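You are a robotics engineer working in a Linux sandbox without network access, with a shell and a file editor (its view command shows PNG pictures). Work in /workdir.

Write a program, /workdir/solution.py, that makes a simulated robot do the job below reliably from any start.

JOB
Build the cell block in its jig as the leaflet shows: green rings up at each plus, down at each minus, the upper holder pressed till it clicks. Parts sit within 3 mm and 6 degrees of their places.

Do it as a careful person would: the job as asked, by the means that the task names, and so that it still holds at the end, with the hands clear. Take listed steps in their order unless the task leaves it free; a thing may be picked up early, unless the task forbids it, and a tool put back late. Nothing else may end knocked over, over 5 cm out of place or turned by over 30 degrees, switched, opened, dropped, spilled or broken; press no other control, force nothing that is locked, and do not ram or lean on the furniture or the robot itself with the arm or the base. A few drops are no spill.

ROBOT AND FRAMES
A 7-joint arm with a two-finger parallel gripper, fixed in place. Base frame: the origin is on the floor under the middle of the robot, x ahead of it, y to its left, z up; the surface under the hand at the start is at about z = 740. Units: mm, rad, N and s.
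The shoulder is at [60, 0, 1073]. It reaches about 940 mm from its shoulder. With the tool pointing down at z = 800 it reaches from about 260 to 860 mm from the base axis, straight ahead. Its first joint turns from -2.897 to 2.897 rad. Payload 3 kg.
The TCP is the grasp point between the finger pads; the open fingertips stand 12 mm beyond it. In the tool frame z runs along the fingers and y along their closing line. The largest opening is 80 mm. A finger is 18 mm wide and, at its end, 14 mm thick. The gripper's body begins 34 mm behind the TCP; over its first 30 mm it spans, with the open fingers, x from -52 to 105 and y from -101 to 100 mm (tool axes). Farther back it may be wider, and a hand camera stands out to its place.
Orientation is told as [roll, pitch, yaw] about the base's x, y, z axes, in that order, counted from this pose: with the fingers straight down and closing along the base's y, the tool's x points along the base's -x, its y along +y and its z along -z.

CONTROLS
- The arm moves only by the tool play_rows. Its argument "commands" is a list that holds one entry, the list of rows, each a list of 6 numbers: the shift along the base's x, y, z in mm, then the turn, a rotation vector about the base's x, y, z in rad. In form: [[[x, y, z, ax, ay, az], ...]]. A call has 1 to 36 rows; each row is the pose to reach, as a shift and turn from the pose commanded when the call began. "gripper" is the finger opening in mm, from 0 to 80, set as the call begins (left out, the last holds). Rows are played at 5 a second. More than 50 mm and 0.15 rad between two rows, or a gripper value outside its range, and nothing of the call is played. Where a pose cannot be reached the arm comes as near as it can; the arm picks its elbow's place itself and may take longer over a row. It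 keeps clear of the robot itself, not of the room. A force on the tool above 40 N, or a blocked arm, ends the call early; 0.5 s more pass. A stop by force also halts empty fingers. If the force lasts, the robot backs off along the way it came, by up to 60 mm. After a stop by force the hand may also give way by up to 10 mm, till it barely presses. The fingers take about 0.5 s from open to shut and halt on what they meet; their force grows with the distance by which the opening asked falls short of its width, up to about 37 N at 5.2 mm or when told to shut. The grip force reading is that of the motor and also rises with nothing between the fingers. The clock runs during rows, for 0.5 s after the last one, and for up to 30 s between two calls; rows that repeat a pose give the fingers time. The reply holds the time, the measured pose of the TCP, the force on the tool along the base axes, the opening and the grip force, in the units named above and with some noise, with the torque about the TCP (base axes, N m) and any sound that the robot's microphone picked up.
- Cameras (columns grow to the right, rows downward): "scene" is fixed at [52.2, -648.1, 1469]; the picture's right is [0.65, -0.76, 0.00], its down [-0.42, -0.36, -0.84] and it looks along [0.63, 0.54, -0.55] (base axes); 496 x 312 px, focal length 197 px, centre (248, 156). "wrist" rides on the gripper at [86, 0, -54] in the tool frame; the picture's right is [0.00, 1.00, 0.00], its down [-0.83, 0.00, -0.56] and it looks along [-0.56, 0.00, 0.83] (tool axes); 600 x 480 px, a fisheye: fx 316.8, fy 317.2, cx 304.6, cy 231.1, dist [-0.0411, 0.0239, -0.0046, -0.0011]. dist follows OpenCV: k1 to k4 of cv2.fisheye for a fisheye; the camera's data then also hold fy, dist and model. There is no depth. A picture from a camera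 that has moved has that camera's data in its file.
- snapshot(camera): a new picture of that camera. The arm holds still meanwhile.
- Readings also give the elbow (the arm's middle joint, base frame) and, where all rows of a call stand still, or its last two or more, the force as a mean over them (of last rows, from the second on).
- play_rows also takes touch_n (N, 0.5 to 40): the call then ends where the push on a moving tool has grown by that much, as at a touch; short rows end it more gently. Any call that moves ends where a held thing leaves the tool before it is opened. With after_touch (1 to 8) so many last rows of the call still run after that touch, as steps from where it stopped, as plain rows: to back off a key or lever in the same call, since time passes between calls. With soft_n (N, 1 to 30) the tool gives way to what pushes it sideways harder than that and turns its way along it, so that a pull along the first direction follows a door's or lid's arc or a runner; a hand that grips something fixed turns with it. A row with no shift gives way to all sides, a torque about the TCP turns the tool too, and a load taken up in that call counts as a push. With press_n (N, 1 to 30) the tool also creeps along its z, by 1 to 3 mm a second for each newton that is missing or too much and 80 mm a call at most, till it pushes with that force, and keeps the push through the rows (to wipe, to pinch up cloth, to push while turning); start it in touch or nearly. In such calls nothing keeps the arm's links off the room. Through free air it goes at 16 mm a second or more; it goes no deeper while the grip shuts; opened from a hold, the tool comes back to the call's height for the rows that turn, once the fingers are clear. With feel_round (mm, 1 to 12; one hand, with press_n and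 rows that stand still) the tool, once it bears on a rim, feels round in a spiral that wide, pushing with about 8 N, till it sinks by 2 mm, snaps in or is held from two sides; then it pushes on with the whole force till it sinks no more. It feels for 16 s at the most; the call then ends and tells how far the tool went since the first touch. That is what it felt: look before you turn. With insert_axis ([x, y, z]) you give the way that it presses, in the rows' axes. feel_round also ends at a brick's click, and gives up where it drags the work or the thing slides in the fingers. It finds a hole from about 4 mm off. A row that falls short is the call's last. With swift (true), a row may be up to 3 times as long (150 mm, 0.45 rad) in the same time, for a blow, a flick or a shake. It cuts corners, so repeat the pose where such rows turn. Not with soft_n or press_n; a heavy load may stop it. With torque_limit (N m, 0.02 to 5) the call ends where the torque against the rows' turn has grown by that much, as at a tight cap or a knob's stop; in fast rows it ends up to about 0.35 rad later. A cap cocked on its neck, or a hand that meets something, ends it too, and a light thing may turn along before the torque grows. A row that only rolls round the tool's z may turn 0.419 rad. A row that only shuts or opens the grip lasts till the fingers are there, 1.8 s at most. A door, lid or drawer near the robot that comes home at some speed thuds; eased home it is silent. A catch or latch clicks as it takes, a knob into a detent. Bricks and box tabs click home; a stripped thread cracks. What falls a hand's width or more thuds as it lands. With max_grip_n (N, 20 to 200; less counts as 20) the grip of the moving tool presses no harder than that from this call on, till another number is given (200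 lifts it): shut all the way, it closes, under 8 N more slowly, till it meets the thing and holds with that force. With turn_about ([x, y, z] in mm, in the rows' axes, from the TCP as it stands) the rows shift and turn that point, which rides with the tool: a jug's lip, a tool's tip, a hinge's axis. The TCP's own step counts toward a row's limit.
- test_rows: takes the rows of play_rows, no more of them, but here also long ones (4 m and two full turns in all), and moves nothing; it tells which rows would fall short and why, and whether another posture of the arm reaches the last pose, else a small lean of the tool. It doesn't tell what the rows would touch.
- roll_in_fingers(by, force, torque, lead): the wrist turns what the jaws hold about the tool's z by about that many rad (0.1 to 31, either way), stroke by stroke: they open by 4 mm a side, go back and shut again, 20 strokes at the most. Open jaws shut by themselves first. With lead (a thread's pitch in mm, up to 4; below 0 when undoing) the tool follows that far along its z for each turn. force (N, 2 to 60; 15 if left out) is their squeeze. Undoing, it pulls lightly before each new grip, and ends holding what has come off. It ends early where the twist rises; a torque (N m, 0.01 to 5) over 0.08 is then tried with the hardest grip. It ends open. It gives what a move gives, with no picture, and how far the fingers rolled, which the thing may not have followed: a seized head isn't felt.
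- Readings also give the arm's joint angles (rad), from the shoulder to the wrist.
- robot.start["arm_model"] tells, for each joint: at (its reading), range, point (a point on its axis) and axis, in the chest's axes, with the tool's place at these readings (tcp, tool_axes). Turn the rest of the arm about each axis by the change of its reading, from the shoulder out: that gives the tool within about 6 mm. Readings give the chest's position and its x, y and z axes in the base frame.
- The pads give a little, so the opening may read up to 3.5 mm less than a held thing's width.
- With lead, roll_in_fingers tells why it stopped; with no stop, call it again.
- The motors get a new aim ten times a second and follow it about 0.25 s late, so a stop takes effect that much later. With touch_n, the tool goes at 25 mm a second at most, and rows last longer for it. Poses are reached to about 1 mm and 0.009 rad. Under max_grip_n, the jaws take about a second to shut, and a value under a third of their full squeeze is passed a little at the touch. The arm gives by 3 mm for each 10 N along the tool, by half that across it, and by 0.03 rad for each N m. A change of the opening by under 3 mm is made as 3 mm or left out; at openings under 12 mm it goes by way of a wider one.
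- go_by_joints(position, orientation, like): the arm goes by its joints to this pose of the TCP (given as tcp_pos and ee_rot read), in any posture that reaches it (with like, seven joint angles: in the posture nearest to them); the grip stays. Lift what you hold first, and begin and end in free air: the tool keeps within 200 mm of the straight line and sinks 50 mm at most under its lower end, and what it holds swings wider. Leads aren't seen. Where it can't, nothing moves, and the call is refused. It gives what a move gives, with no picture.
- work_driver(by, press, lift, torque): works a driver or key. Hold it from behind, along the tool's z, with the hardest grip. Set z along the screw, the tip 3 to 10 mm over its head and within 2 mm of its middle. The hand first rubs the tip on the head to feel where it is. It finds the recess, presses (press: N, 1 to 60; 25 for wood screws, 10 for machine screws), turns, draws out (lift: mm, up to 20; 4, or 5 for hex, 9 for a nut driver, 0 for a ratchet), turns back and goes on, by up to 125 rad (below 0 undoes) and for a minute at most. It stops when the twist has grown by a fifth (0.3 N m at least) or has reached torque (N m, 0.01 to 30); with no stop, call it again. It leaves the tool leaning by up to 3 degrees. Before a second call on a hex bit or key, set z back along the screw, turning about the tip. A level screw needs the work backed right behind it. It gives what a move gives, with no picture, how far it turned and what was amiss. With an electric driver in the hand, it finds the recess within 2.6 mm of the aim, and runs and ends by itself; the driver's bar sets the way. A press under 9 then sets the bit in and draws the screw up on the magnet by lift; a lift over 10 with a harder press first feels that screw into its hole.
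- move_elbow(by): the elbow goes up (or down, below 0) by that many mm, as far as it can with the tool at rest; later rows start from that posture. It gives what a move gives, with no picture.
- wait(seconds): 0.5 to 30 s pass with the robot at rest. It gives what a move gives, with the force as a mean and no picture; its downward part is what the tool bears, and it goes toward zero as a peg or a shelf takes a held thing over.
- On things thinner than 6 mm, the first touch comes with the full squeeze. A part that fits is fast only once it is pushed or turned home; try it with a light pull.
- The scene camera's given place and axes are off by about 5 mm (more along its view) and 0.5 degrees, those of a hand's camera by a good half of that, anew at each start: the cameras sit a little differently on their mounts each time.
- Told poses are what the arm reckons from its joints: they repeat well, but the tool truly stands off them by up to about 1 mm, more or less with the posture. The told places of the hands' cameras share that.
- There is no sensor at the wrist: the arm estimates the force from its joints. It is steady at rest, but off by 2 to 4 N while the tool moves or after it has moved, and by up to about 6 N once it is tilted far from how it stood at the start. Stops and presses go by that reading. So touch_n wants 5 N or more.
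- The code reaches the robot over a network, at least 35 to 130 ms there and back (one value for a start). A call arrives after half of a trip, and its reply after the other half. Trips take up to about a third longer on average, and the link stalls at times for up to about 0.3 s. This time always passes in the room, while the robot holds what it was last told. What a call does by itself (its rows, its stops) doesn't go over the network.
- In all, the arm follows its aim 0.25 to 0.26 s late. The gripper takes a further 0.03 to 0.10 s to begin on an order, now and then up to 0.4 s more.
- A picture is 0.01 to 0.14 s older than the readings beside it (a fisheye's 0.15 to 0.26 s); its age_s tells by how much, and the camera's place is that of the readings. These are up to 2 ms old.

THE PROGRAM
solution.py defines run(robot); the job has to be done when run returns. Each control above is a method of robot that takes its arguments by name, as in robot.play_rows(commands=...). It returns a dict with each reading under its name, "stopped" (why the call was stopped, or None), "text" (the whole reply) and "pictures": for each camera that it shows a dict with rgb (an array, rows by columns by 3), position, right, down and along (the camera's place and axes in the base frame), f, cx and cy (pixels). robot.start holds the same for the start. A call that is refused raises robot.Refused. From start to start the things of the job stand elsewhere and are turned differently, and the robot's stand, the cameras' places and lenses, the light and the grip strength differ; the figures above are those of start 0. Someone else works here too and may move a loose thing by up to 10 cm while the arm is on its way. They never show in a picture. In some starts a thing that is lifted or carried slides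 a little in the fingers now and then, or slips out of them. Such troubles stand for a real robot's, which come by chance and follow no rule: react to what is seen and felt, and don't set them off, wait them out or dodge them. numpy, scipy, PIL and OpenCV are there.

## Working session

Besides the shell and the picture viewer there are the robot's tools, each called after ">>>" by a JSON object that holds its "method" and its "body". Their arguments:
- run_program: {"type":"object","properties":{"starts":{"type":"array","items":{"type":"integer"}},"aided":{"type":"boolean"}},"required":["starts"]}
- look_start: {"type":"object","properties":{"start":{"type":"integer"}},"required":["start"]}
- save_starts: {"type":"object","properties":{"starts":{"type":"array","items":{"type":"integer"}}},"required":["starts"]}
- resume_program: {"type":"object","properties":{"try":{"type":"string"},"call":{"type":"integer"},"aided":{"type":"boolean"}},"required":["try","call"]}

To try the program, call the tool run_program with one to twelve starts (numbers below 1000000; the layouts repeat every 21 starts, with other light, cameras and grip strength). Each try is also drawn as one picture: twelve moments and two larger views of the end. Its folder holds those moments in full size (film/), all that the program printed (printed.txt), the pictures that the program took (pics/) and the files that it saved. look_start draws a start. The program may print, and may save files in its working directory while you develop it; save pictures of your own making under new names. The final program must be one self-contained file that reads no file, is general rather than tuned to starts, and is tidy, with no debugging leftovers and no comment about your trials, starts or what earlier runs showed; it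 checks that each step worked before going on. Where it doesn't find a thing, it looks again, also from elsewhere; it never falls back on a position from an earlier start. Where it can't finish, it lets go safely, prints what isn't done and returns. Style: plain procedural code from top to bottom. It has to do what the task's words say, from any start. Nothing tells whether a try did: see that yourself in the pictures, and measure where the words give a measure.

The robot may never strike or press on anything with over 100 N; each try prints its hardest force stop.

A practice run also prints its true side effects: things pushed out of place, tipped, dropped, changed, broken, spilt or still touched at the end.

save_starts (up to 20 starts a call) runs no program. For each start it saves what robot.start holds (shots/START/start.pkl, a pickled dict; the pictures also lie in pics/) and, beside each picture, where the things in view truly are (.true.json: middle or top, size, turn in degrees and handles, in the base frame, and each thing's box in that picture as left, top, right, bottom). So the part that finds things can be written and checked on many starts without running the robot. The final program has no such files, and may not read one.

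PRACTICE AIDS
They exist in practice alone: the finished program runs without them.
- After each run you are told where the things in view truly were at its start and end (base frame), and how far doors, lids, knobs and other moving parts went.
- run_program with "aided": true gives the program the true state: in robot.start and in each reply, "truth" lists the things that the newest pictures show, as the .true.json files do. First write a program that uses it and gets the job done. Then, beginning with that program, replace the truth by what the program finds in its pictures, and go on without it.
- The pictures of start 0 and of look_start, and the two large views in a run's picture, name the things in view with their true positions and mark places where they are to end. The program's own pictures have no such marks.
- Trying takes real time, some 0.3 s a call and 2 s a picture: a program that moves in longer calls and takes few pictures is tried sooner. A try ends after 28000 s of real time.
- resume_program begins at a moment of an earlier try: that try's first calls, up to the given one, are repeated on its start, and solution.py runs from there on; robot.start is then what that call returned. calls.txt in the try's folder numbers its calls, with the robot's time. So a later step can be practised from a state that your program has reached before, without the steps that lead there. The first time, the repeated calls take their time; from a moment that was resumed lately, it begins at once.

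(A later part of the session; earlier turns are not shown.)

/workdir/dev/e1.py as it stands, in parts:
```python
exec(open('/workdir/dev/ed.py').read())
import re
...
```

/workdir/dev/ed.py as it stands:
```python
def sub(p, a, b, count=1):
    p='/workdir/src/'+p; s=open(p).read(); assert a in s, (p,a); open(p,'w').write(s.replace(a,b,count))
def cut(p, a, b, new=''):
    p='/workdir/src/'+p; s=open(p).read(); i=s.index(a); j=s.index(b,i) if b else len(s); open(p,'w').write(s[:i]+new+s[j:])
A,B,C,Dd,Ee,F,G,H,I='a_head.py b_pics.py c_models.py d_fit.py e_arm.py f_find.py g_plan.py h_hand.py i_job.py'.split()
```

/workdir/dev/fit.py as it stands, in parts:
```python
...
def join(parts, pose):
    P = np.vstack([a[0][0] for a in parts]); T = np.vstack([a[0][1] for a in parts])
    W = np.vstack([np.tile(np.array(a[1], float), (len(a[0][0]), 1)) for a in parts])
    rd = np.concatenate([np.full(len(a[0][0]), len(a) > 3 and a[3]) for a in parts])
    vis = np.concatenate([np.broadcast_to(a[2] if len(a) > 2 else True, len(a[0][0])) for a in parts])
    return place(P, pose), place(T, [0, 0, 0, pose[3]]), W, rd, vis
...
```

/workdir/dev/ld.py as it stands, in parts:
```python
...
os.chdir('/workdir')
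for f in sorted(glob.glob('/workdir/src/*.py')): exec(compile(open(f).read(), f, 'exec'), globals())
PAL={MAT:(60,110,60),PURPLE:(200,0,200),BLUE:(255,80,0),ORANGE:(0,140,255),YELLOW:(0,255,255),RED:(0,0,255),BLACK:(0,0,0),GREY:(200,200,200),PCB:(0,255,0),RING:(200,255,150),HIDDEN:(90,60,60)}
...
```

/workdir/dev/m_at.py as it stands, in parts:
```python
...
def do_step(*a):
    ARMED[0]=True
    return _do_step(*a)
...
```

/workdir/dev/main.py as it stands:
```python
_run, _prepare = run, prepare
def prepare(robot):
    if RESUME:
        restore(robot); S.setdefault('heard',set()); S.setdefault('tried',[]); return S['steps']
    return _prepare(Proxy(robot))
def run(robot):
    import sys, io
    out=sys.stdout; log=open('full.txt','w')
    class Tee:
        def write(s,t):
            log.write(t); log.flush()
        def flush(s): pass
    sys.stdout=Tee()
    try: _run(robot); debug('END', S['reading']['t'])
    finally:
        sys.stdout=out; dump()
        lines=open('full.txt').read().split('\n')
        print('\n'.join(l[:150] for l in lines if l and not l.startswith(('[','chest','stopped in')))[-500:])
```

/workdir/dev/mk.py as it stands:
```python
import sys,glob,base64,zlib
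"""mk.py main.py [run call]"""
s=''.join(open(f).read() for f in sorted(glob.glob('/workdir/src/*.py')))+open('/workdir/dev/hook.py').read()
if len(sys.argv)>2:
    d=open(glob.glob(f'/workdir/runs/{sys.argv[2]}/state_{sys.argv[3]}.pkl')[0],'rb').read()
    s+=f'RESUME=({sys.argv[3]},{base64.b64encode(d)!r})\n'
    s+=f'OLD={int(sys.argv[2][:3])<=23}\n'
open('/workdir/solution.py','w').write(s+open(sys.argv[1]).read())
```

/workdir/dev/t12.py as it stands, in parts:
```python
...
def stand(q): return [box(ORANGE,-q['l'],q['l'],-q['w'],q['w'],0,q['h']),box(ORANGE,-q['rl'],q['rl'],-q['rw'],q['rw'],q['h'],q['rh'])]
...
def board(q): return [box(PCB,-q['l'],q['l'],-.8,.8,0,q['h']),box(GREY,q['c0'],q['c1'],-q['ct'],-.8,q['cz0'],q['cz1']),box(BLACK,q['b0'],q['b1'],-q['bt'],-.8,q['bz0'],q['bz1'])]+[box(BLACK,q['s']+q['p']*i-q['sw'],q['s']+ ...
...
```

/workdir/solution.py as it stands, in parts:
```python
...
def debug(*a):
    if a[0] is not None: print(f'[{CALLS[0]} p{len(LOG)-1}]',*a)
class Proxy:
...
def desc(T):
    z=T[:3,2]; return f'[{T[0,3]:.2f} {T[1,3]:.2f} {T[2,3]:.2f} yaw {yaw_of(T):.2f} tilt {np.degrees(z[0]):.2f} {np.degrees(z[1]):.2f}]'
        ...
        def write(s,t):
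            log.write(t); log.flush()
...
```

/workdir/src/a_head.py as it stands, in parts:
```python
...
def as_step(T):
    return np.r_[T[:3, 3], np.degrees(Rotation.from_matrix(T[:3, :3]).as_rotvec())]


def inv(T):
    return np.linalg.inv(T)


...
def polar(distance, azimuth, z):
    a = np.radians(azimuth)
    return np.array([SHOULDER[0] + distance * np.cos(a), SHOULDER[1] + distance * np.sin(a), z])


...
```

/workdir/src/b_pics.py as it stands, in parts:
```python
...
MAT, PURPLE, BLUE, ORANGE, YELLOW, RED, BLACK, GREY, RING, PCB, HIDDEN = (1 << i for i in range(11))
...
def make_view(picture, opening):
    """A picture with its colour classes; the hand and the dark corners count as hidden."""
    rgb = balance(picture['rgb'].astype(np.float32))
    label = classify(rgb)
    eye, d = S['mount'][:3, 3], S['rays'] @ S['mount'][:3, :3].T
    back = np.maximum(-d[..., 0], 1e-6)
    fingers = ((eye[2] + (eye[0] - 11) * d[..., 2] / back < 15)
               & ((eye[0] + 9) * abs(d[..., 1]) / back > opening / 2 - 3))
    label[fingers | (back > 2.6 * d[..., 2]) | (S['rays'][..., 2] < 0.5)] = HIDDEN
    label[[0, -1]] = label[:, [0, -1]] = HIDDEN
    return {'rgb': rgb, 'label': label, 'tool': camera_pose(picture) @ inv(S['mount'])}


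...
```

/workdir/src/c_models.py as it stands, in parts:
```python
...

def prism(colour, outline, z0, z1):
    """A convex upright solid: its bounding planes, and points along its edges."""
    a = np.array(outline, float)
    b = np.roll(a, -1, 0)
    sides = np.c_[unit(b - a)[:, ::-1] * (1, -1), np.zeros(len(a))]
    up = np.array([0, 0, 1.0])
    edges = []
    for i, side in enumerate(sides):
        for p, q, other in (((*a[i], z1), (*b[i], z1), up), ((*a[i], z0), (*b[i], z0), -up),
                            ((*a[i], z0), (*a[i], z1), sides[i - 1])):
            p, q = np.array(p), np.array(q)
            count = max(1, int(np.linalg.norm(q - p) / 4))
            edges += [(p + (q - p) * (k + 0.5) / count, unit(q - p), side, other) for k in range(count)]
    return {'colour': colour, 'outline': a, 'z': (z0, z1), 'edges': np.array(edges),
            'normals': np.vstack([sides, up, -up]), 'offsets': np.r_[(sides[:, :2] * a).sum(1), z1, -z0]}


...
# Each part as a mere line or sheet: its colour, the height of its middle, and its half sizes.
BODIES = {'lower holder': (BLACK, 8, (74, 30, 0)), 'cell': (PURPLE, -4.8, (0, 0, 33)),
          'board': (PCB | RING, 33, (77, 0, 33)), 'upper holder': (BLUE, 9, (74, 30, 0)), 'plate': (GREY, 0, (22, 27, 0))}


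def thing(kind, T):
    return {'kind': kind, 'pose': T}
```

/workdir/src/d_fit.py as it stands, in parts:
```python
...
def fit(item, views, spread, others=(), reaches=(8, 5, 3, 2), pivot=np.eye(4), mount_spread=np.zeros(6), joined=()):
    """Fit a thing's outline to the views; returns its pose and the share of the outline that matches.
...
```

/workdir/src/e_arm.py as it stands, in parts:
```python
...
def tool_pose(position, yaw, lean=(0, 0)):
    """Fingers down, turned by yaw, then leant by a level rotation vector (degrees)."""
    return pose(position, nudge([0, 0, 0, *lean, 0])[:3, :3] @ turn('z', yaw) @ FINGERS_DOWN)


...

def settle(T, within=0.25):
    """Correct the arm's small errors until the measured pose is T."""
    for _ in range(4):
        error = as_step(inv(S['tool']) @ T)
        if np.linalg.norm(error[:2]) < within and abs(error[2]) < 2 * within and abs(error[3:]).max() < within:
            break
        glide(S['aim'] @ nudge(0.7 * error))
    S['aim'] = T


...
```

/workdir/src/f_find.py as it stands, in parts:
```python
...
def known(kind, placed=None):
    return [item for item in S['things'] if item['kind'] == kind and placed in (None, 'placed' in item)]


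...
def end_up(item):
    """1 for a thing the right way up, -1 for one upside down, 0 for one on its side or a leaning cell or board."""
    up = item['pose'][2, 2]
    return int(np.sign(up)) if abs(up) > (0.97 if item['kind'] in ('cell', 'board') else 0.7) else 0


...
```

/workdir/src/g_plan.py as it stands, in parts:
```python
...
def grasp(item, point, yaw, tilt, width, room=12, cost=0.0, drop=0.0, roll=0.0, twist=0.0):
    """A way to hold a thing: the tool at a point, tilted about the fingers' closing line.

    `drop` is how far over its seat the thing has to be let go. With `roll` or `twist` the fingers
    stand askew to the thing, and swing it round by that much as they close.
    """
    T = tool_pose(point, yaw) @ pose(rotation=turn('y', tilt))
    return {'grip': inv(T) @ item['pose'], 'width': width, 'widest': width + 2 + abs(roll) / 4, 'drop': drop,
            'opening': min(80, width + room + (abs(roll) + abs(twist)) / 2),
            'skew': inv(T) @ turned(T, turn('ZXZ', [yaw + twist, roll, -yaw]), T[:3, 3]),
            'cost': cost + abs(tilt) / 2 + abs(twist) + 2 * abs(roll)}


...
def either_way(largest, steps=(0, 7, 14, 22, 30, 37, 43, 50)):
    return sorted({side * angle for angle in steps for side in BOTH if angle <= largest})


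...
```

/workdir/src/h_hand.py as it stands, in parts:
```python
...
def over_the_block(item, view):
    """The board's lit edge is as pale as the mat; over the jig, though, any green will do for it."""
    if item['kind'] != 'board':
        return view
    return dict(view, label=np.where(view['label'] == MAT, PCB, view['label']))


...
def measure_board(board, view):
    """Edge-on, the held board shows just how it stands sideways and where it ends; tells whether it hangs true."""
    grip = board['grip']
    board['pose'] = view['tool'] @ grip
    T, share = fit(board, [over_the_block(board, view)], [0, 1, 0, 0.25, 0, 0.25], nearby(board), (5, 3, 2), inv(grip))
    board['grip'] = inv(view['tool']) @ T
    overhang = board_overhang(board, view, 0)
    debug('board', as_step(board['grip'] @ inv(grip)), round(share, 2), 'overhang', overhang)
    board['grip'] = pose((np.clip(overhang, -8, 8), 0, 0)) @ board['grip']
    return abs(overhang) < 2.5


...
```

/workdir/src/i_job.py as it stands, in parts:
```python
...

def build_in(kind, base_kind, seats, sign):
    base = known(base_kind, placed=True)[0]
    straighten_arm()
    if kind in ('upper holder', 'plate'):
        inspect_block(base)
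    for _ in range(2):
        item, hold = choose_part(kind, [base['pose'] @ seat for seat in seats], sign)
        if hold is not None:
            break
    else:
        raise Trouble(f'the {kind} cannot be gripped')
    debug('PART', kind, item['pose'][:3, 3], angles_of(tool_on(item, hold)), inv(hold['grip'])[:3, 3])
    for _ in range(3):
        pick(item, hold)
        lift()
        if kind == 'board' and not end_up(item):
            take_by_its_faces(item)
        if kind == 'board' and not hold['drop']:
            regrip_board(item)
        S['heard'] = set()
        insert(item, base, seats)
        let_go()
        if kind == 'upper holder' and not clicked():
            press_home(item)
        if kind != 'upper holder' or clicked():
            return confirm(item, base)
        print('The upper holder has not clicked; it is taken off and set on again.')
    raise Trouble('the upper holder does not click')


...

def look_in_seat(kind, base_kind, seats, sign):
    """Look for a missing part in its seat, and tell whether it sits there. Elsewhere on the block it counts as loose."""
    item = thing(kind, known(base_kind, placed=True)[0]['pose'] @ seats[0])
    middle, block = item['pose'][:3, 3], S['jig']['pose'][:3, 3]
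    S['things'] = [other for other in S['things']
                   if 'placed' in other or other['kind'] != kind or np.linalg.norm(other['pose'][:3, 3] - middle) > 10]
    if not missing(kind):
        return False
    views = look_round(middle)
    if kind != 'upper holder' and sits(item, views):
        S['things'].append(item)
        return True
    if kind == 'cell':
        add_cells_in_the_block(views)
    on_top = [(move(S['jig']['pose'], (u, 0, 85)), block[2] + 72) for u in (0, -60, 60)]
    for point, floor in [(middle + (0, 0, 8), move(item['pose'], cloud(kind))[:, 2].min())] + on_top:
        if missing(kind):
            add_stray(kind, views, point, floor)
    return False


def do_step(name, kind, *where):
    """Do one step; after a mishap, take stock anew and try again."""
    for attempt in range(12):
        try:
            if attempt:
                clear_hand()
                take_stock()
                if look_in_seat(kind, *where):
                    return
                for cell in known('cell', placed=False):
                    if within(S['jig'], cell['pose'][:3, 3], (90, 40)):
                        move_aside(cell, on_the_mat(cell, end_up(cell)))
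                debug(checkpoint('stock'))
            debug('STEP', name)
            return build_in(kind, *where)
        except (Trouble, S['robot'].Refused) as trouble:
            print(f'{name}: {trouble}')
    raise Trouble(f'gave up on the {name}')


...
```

```bash
cd /workdir && cp -r src src_059 && cat > dev/final.py <<'E'
"""final.py [out]: the build without debug lines"""
import glob,re,ast,sys,builtins
s='\n\n'.join(open(f).read().strip('\n')+'\n' for f in sorted(glob.glob('/workdir/src/*.py')))
s=''.join(l for l in s.splitlines(True) if not l.lstrip().startswith('debug('))
s=re.sub(r'\n{4,}','\n\n\n',s)
tree=ast.parse(s)
loads={n.id for n in ast.walk(tree) if isinstance(n,ast.Name) and isinstance(n.ctx,ast.Load)}
top=set()
for n in tree.body:
    if isinstance(n,(ast.FunctionDef,ast.ClassDef)): top.add(n.name)
    elif isinstance(n,(ast.Import,ast.ImportFrom)): top|={a.asname or a.name for a in n.names}
    elif isinstance(n,ast.Assign): top|={m.id for t in n.targets for m in ast.walk(t) if isinstance(m,ast.Name)}
print('unused top:',top-loads-{'run'})
for f in tree.body:
    if isinstance(f,ast.FunctionDef):
        st={n.id for n in ast.walk(f) if isinstance(n,ast.Name) and isinstance(n.ctx,ast.Store)}|{a.arg for n in ast.walk(f) if isinstance(n,ast.arguments) for a in n.args+([n.vararg] if n.vararg else [])+([n.kwarg] if n.kwarg else [])}|{n.name for n in ast.walk(f) if isinstance(n,(ast.FunctionDef,ast.ExceptHandler)) and n is not f and n.name}
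        ld={n.id for n in ast.walk(f) if isinstance(n,ast.Name) and isinstance(n.ctx,ast.Load)}
        if st-ld-{'_'}: print('unused in',f.name,st-ld-{'_'})
        if ld-st-top-set(dir(builtins)): print('UNDEFINED in',f.name,ld-st-top-set(dir(builtins)))
        if st&top: print('shadow in',f.name,st&top)
for i,l in enumerate(s.split('\n'),1):
    if len(l)>120: print('long',i,len(l))
print(len(s.split('\n')),'lines', 'debug' in s, 'desc(' in s)
open(sys.argv[1] if len(sys.argv)>1 else '/workdir/solution.py','w').write(s)
E
python dev/final.py
```

```text
unused top: set()
shadow in make_view {'fingers'}
shadow in prism {'outline'}
UNDEFINED in through {'pace'}
UNDEFINED in glide {'pace'}
shadow in settle {'within'}
unused in measure_board {'share'}
unused in look_in_seat {'sign'}
long 263 122
long 586 121
long 779 121
long 985 121
long 1042 124
long 1049 121
long 1276 122
long 1306 122
long 1740 121
1792 lines False False
```

```bash
cd /workdir && awk 'length>120 {print NR": "$0}' solution.py; grep -n "'widest'\|inner" solution.py; grep -n "#" solution.py | grep -v -- "-----"
```

```text
263:           'board': (PCB | RING, 33, (77, 0, 33)), 'upper holder': (BLUE, 9, (74, 30, 0)), 'plate': (GREY, 0, (22, 27, 0))}
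586:         T, yaw = tool_pose(polar(distance, azimuth + aside, height), azimuth + aside), float(np.radians(azimuth + aside))
779:     return end_up(board) and any(np.linalg.norm((board['pose'] - stand['pose'])[:2, 3]) < 35 for stand in known('stand'))
985:     gaps += [np.linalg.norm(np.maximum(np.maximum(low - p, p - high), 0), axis=1).min(initial=12) for low, high in boxes]
1042:         by_a_tab = [grasp(copy, (x, 0, 15 + abs(tilt) / 12 + abs(roll) / 4), yaw, tilt, 14, cost=30, roll=roll, twist=twist)
1049:         return [grasp(copy, (x, 0, 23), yaw, tilt, 74) for x in (46, -46) for yaw in (0, 180) for tilt in either_way(50)]
1276:         T, share = fit(thing(item['kind'], start), [view], spread, others, (10, 6, 3, 2) if penalty else (5, 3, 2), pivot)
1306:     """Enter the board between the posts: one corner, that against its post, then the other. Tells whether both are in."""
1740:     """Look for a missing part in its seat, and tell whether it sits there. Elsewhere on the block it counts as loose."""
710:    inner, aside = ((470, 0), (410, 8), (440, -8))[S['surveys'] % 3]
711:    stops = [(inner, a) for a in (40, 11, -18, -47)] + [(720, a) for a in (-50, -29, -8, 13, 34)]
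996:    return {'grip': inv(T) @ item['pose'], 'width': width, 'widest': width + 2 + abs(roll) / 4, 'drop': drop,
1228:    if not max(0.2, hold['width'] - 4) < width < hold['widest']:
17:# What the program knows: the robot, its last reading, the pose last commanded,
18:# the correction of the camera's mount, and the things on the bench.
104:# Colour classes, one bit each, so that they can be joined with |.
230:# The block's frame has x along its rows and y away from the jig's strip of marks.
231:# A cell's z points to its plus end.
261:# Each part as a mere line or sheet: its colour, the height of its middle, and its half sizes.
429:# How things look from above: the level to look at, the turns to try, and patches of colour.
851:    # With so much grey about, a plate has to match well, and on the block to lie about level.
893:    # The block's place is left out, and for the grey plates all of the grey jig.
919:    # In its stand the board shows little of itself; unless it lies somewhere, a faint match will do.
925:    # Wherever the colour of a missing part is not accounted for, the hand takes a closer look.
1033:    # The grips are worked out on a level copy at the origin; they hold for the thing however it lies.
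1051:        # By its raised edge, and gently, since its lowest edge is pressed on the mat as the fingers swing it round.
1128:            # The fingers would slide off its slope, so they come down behind it and push it along.
1165:# For each kind, heights over its seat: where it hovers for a last look, and where it may first touch.
1287:    # The upper holder hides all but one end of the block and the jig, which does not tell how they are turned.
1344:    # Feeling round would swing a cell that is held by its very end, and with a plate it would drag the block.
1381:            # The play of the layers adds up, so the upper ones keep toward the middle of the jig.
1453:        # A standing cell cannot be laid flat, but from this slant it falls over.
1456:        # On its side the holder leans on its posts; it rights itself once it is most of the way up.
1459:        # Likewise a plate that is held by an edge falls on its face.
1540:        # The hand can stand a thing up best when the end that has to go up points away from the robot.
1591:    # A cell that stands the other way up is turned over only if it is not needed as it is.
```

```bash
cd /workdir && cat > /tmp/e.py <<'E'
exec(open('/workdir/dev/ed.py').read())
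sub(C,"""BODIES = {'lower holder': (BLACK, 8, (74, 30, 0)), 'cell': (PURPLE, -4.8, (0, 0, 33)),
          'board': (PCB | RING, 33, (77, 0, 33)), 'upper holder': (BLUE, 9, (74, 30, 0)), 'plate': (GREY, 0, (22, 27, 0))}""",
"""BODIES = {'lower holder': (BLACK, 8, (74, 30, 0)), 'cell': (PURPLE, -4.8, (0, 0, 33)),
          'board': (PCB | RING, 33, (77, 0, 33)), 'upper holder': (BLUE, 9, (74, 30, 0)),
          'plate': (GREY, 0, (22, 27, 0))}""")
sub(C,"def prism(colour, outline, z0, z1):","def prism(colour, corners, z0, z1):")
sub(C,"    a = np.array(outline, float)","    a = np.array(corners, float)")
sub(B,"""    fingers = ((eye[2] + (eye[0] - 11) * d[..., 2] / back < 15)
               & ((eye[0] + 9) * abs(d[..., 1]) / back > opening / 2 - 3))
    label[fingers |""","""    on_fingers = ((eye[2] + (eye[0] - 11) * d[..., 2] / back < 15)
                  & ((eye[0] + 9) * abs(d[..., 1]) / back > opening / 2 - 3))
    label[on_fingers |""")
sub(Ee,"""        T, yaw = tool_pose(polar(distance, azimuth + aside, height), azimuth + aside), float(np.radians(azimuth + aside))
""","""        T = tool_pose(polar(distance, azimuth + aside, height), azimuth + aside)
        yaw = float(np.radians(azimuth + aside))
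""")
sub(Ee,"def settle(T, within=0.25):","def settle(T, slack=0.25):")
sub(Ee,"< within and abs(error[2]) < 2 * within and abs(error[3:]).max() < within:","< slack and abs(error[2]) < 2 * slack and abs(error[3:]).max() < slack:")
sub(F,"""    return end_up(board) and any(np.linalg.norm((board['pose'] - stand['pose'])[:2, 3]) < 35 for stand in known('stand'))""",
"""    near = [np.linalg.norm((board['pose'] - stand['pose'])[:2, 3]) < 35 for stand in known('stand')]
    return end_up(board) and any(near)""")
sub(G,"""    gaps += [np.linalg.norm(np.maximum(np.maximum(low - p, p - high), 0), axis=1).min(initial=12) for low, high in boxes]""",
"""    gaps += [np.linalg.norm(p - np.clip(p, low, high), axis=1).min(initial=12) for low, high in boxes]""")
sub(G,"""        by_a_tab = [grasp(copy, (x, 0, 15 + abs(tilt) / 12 + abs(roll) / 4), yaw, tilt, 14, cost=30, roll=roll, twist=twist)
""","""        by_a_tab = [grasp(copy, (x, 0, 15 + abs(tilt) / 12 + abs(roll) / 4), yaw, tilt, 14,
                          cost=30, roll=roll, twist=twist)
""")
sub(G,"""        return [grasp(copy, (x, 0, 23), yaw, tilt, 74) for x in (46, -46) for yaw in (0, 180) for tilt in either_way(50)]""",
"""        return [grasp(copy, (x, 0, 23), yaw, tilt, 74)
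                for x in (46, -46) for yaw in (0, 180) for tilt in either_way(50)]""")
sub(H,"""        T, share = fit(thing(item['kind'], start), [view], spread, others, (10, 6, 3, 2) if penalty else (5, 3, 2), pivot)
""","""        reaches = (10, 6, 3, 2) if penalty else (5, 3, 2)
        T, share = fit(thing(item['kind'], start), [view], spread, others, reaches, pivot)
""")
sub(H,'"""Enter the board between the posts: one corner, that against its post, then the other. Tells whether both are in."""','"""Enter the board between the posts: one corner, that against its post, then the other. Tells whether it is in."""')
sub(H,"    T, share = fit(board, [over_the_block(board, view)], [0, 1","    T, _ = fit(board, [over_the_block(board, view)], [0, 1")
sub(H,"as_step(board['grip'] @ inv(grip)), round(share, 2), 'overhang'","as_step(board['grip'] @ inv(grip)), 'overhang'")
sub(I,'''def look_in_seat(kind, base_kind, seats, sign):
    """Look for a missing part in its seat, and tell whether it sits there. Elsewhere on the block it counts as loose."""''','''def look_in_seat(kind, base_kind, seats):
    """Look for a missing part in its seat, and tell whether it is there. Elsewhere on the block it counts as loose."""''')
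sub(I,"def do_step(name, kind, *where):","def do_step(name, kind, base_kind, seats, sign):")
sub(I,"look_in_seat(kind, *where)","look_in_seat(kind, base_kind, seats)")
sub(I,"build_in(kind, *where)","build_in(kind, base_kind, seats, sign)")
sub(G,"""    `drop` is how far over its seat the thing has to be let go. With `roll` or `twist` the fingers
    stand askew to the thing, and swing it round by that much as they close.
""","""    The fingers open by `room` more than its `width`. `drop` is how far over its seat the thing has to be let go.
    With `roll` or `twist` the fingers stand askew to the thing, and swing it round by that much as they close.
""")
E
python /tmp/e.py; python dev/final.py /tmp/final.py; cat dev/drop.py; cat dev/plan.py | head -60
```

```text
unused top: set()
UNDEFINED in through {'pace'}
UNDEFINED in glide {'pace'}
1798 lines False False
# dev only: lets go of things on purpose, to practise the recovery
_follow, _lift = follow, lift
DROP={'armed':False,'n':0,'kinds':set(),'rng':None}
def lift():
    it=S['held']
    if it is not None:
        if DROP['rng'] is None: DROP['rng']=np.random.default_rng(int(abs(S['mount error'][0])*1e6)+SEED)
        p=P_CELL if it['kind']=='cell' else 0.0 if it['kind'] in DROP['kinds'] else P_PLATE if it['kind']=='plate' else P_OTHER
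        DROP['armed']=DROP['rng'].random()<p
    _lift()
def follow(path, **o):
    if DROP['armed'] and S['held'] is not None and len(path)>11:
        DROP['armed']=False; it=S['held']; DROP['kinds'].add(it['kind'])
        k=int(DROP['rng'].integers(3,9)) if DROP['rng'].random()<0.8 else 1
        _follow(path[:k],**o); debug('FORCED DROP',it['kind'],S['tool'][:3,3])
        S['held']=None; _follow(path[k:k+4],gripper=float(min(80,max(it['hold']['width']+8,14))))
        raise Trouble(f"the {it['kind']} was dropped on purpose")
    return _follow(path, **o)
exec(open('/workdir/dev/ld.py').read())
import zlib,re
from scipy.spatial import cKDTree
def debug(*a): pass
def checkpoint(*a,**k): pass
LOGS=[]
def nop(*a,**k): pass
def drag_into_the_open(item):
    T,shift=(None,None) if item["kind"]=="cell" and end_up(item) else choose_drag(item)
    if T is None: raise Trouble("out of reach "+item["kind"]+desc(item["pose"])+str(radius(item["pose"][:3,3])))
    item["pose"]=pose(shift)@item["pose"]; LOGS.append("DRAG "+item["kind"]); print("drag",item["kind"]); raise Trouble("dropped")
inspect_board=inspect_block=straighten_arm=lift=press_home=clear_hand=take_stock=nop
clicked=lambda: True
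def drop(item):
    kind=item['kind']; p=item['pose'][:3,3].copy()
    for _ in range(300):
        q=p+(S['jig']['pose'][:3,3]-p)*rng.uniform(0,.35)*(rng.random()<.6)+np.r_[rng.normal(0,35,2),0]
        if kind=='cell': T=flat(*q[:2],750.3,rng.uniform(0,360))@pose(rotation=turn('y',90))
        elif kind=='board': T=flat(*q[:2],743.5,rng.uniform(0,360))@pose((0,33,0),turn('x',90))
        elif kind=='lower holder' and rng.random()<.6: T=flat(*q[:2],772.9,rng.uniform(0,360))@pose(rotation=turn('x',111))
        else: T=flat(*q[:2],740,rng.uniform(0,360))
        O=obstacles(q,item)
        if cKDTree(O).query(move(T,cloud(kind)))[0].min()>5: item['pose']=T; LOGS.append(f'drop {kind} r{radius(q):.0f}'); return
def pick(item,hold):
    S['tried'].append(tool_on(item,hold))
    if rng.random()<P.get(item['kind'],PO) and 'dropped' not in item:
        item['dropped']=1; drop(item); raise Trouble('dropped')
    S['held']=item; item.update(hold=hold,grip=hold['grip'])
def land(item,seats,force=0):
    cost,seat=best_seat(dict(item['hold'],drop=0),seats,obstacles(seats[0][:3,3],item))
    assert cost<np.inf; item['pose']=seat; LOGS.append('land '+item['kind'])
def let_go(): S['held']=None
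def take_by_its_faces(b): b['pose']=pose()
def regrip_board(b): b['hold']=grasps(thing('board',pose()))[0]; b['grip']=b['hold']['grip']
def insert(item,base,seats):
    cost,seat=best_seat(item['hold'],[base['pose']@s for s in seats],obstacles(base['pose'][:3,3],item))
    if cost==np.inf: LOGS.append('INF SEAT '+item['kind'])
    item['pose']=seat
def confirm(item,base): item['placed']=True
def first_state(r):
    f=sorted(glob.glob(r+'/state_*.pkl'),key=lambda f:int(re.findall(r'(\d+)\.pkl',f)[0]))[0]
    return pickle.loads(zlib.decompress(open(f,'rb').read()))
def states():
    R={}
    for r in sorted(glob.glob('/workdir/runs/02[0-6]_*')+glob.glob('/workdir/runs/03[12]_*')):
        if glob.glob(r+'/state_[23][0-9].pkl') and os.path.exists(r+'/log.pkl') and len(first_state(r).get('steps',[]))==18: R[int(r.split('start')[1])%21]=r
    return R
if __name__=='__main__':
  PO=float(sys.argv[1]); P={'cell':float(sys.argv[2])}; seed=int(sys.argv[3]); par=int(sys.argv[4])
  R=states()
  for lay in sorted(R)[par::2]:
    r=R[lay]; load(r.split('/')[-1]); err=S['mount error']; S.update(first_state(r)); S['mount error']=err; S['tried']=[]; rng=np.random.default_rng(seed*100+lay); LOGS.clear(); t=time.time()
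    res='ok'
    for st in S['steps']:
        for k in range(4):
            try: build_in(*st[1:]); break
            except Trouble as e:
                if str(e)!='dropped' and 'no board' not in str(e):
                    res=f'FAIL {st[0]}: {e}'; pickle.dump((r,{k:v for k,v in S.items() if k not in('rays','survey')},st),open(f'/tmp/fail_{lay}_{seed}.pkl','wb')); break
        if res!='ok': break
```

```bash
cd /workdir && python dev/mk.py dev/main.py && df -h /workdir | tail -1
```

```text
/dev/vda        252G  3.1G   79G   4% /
```

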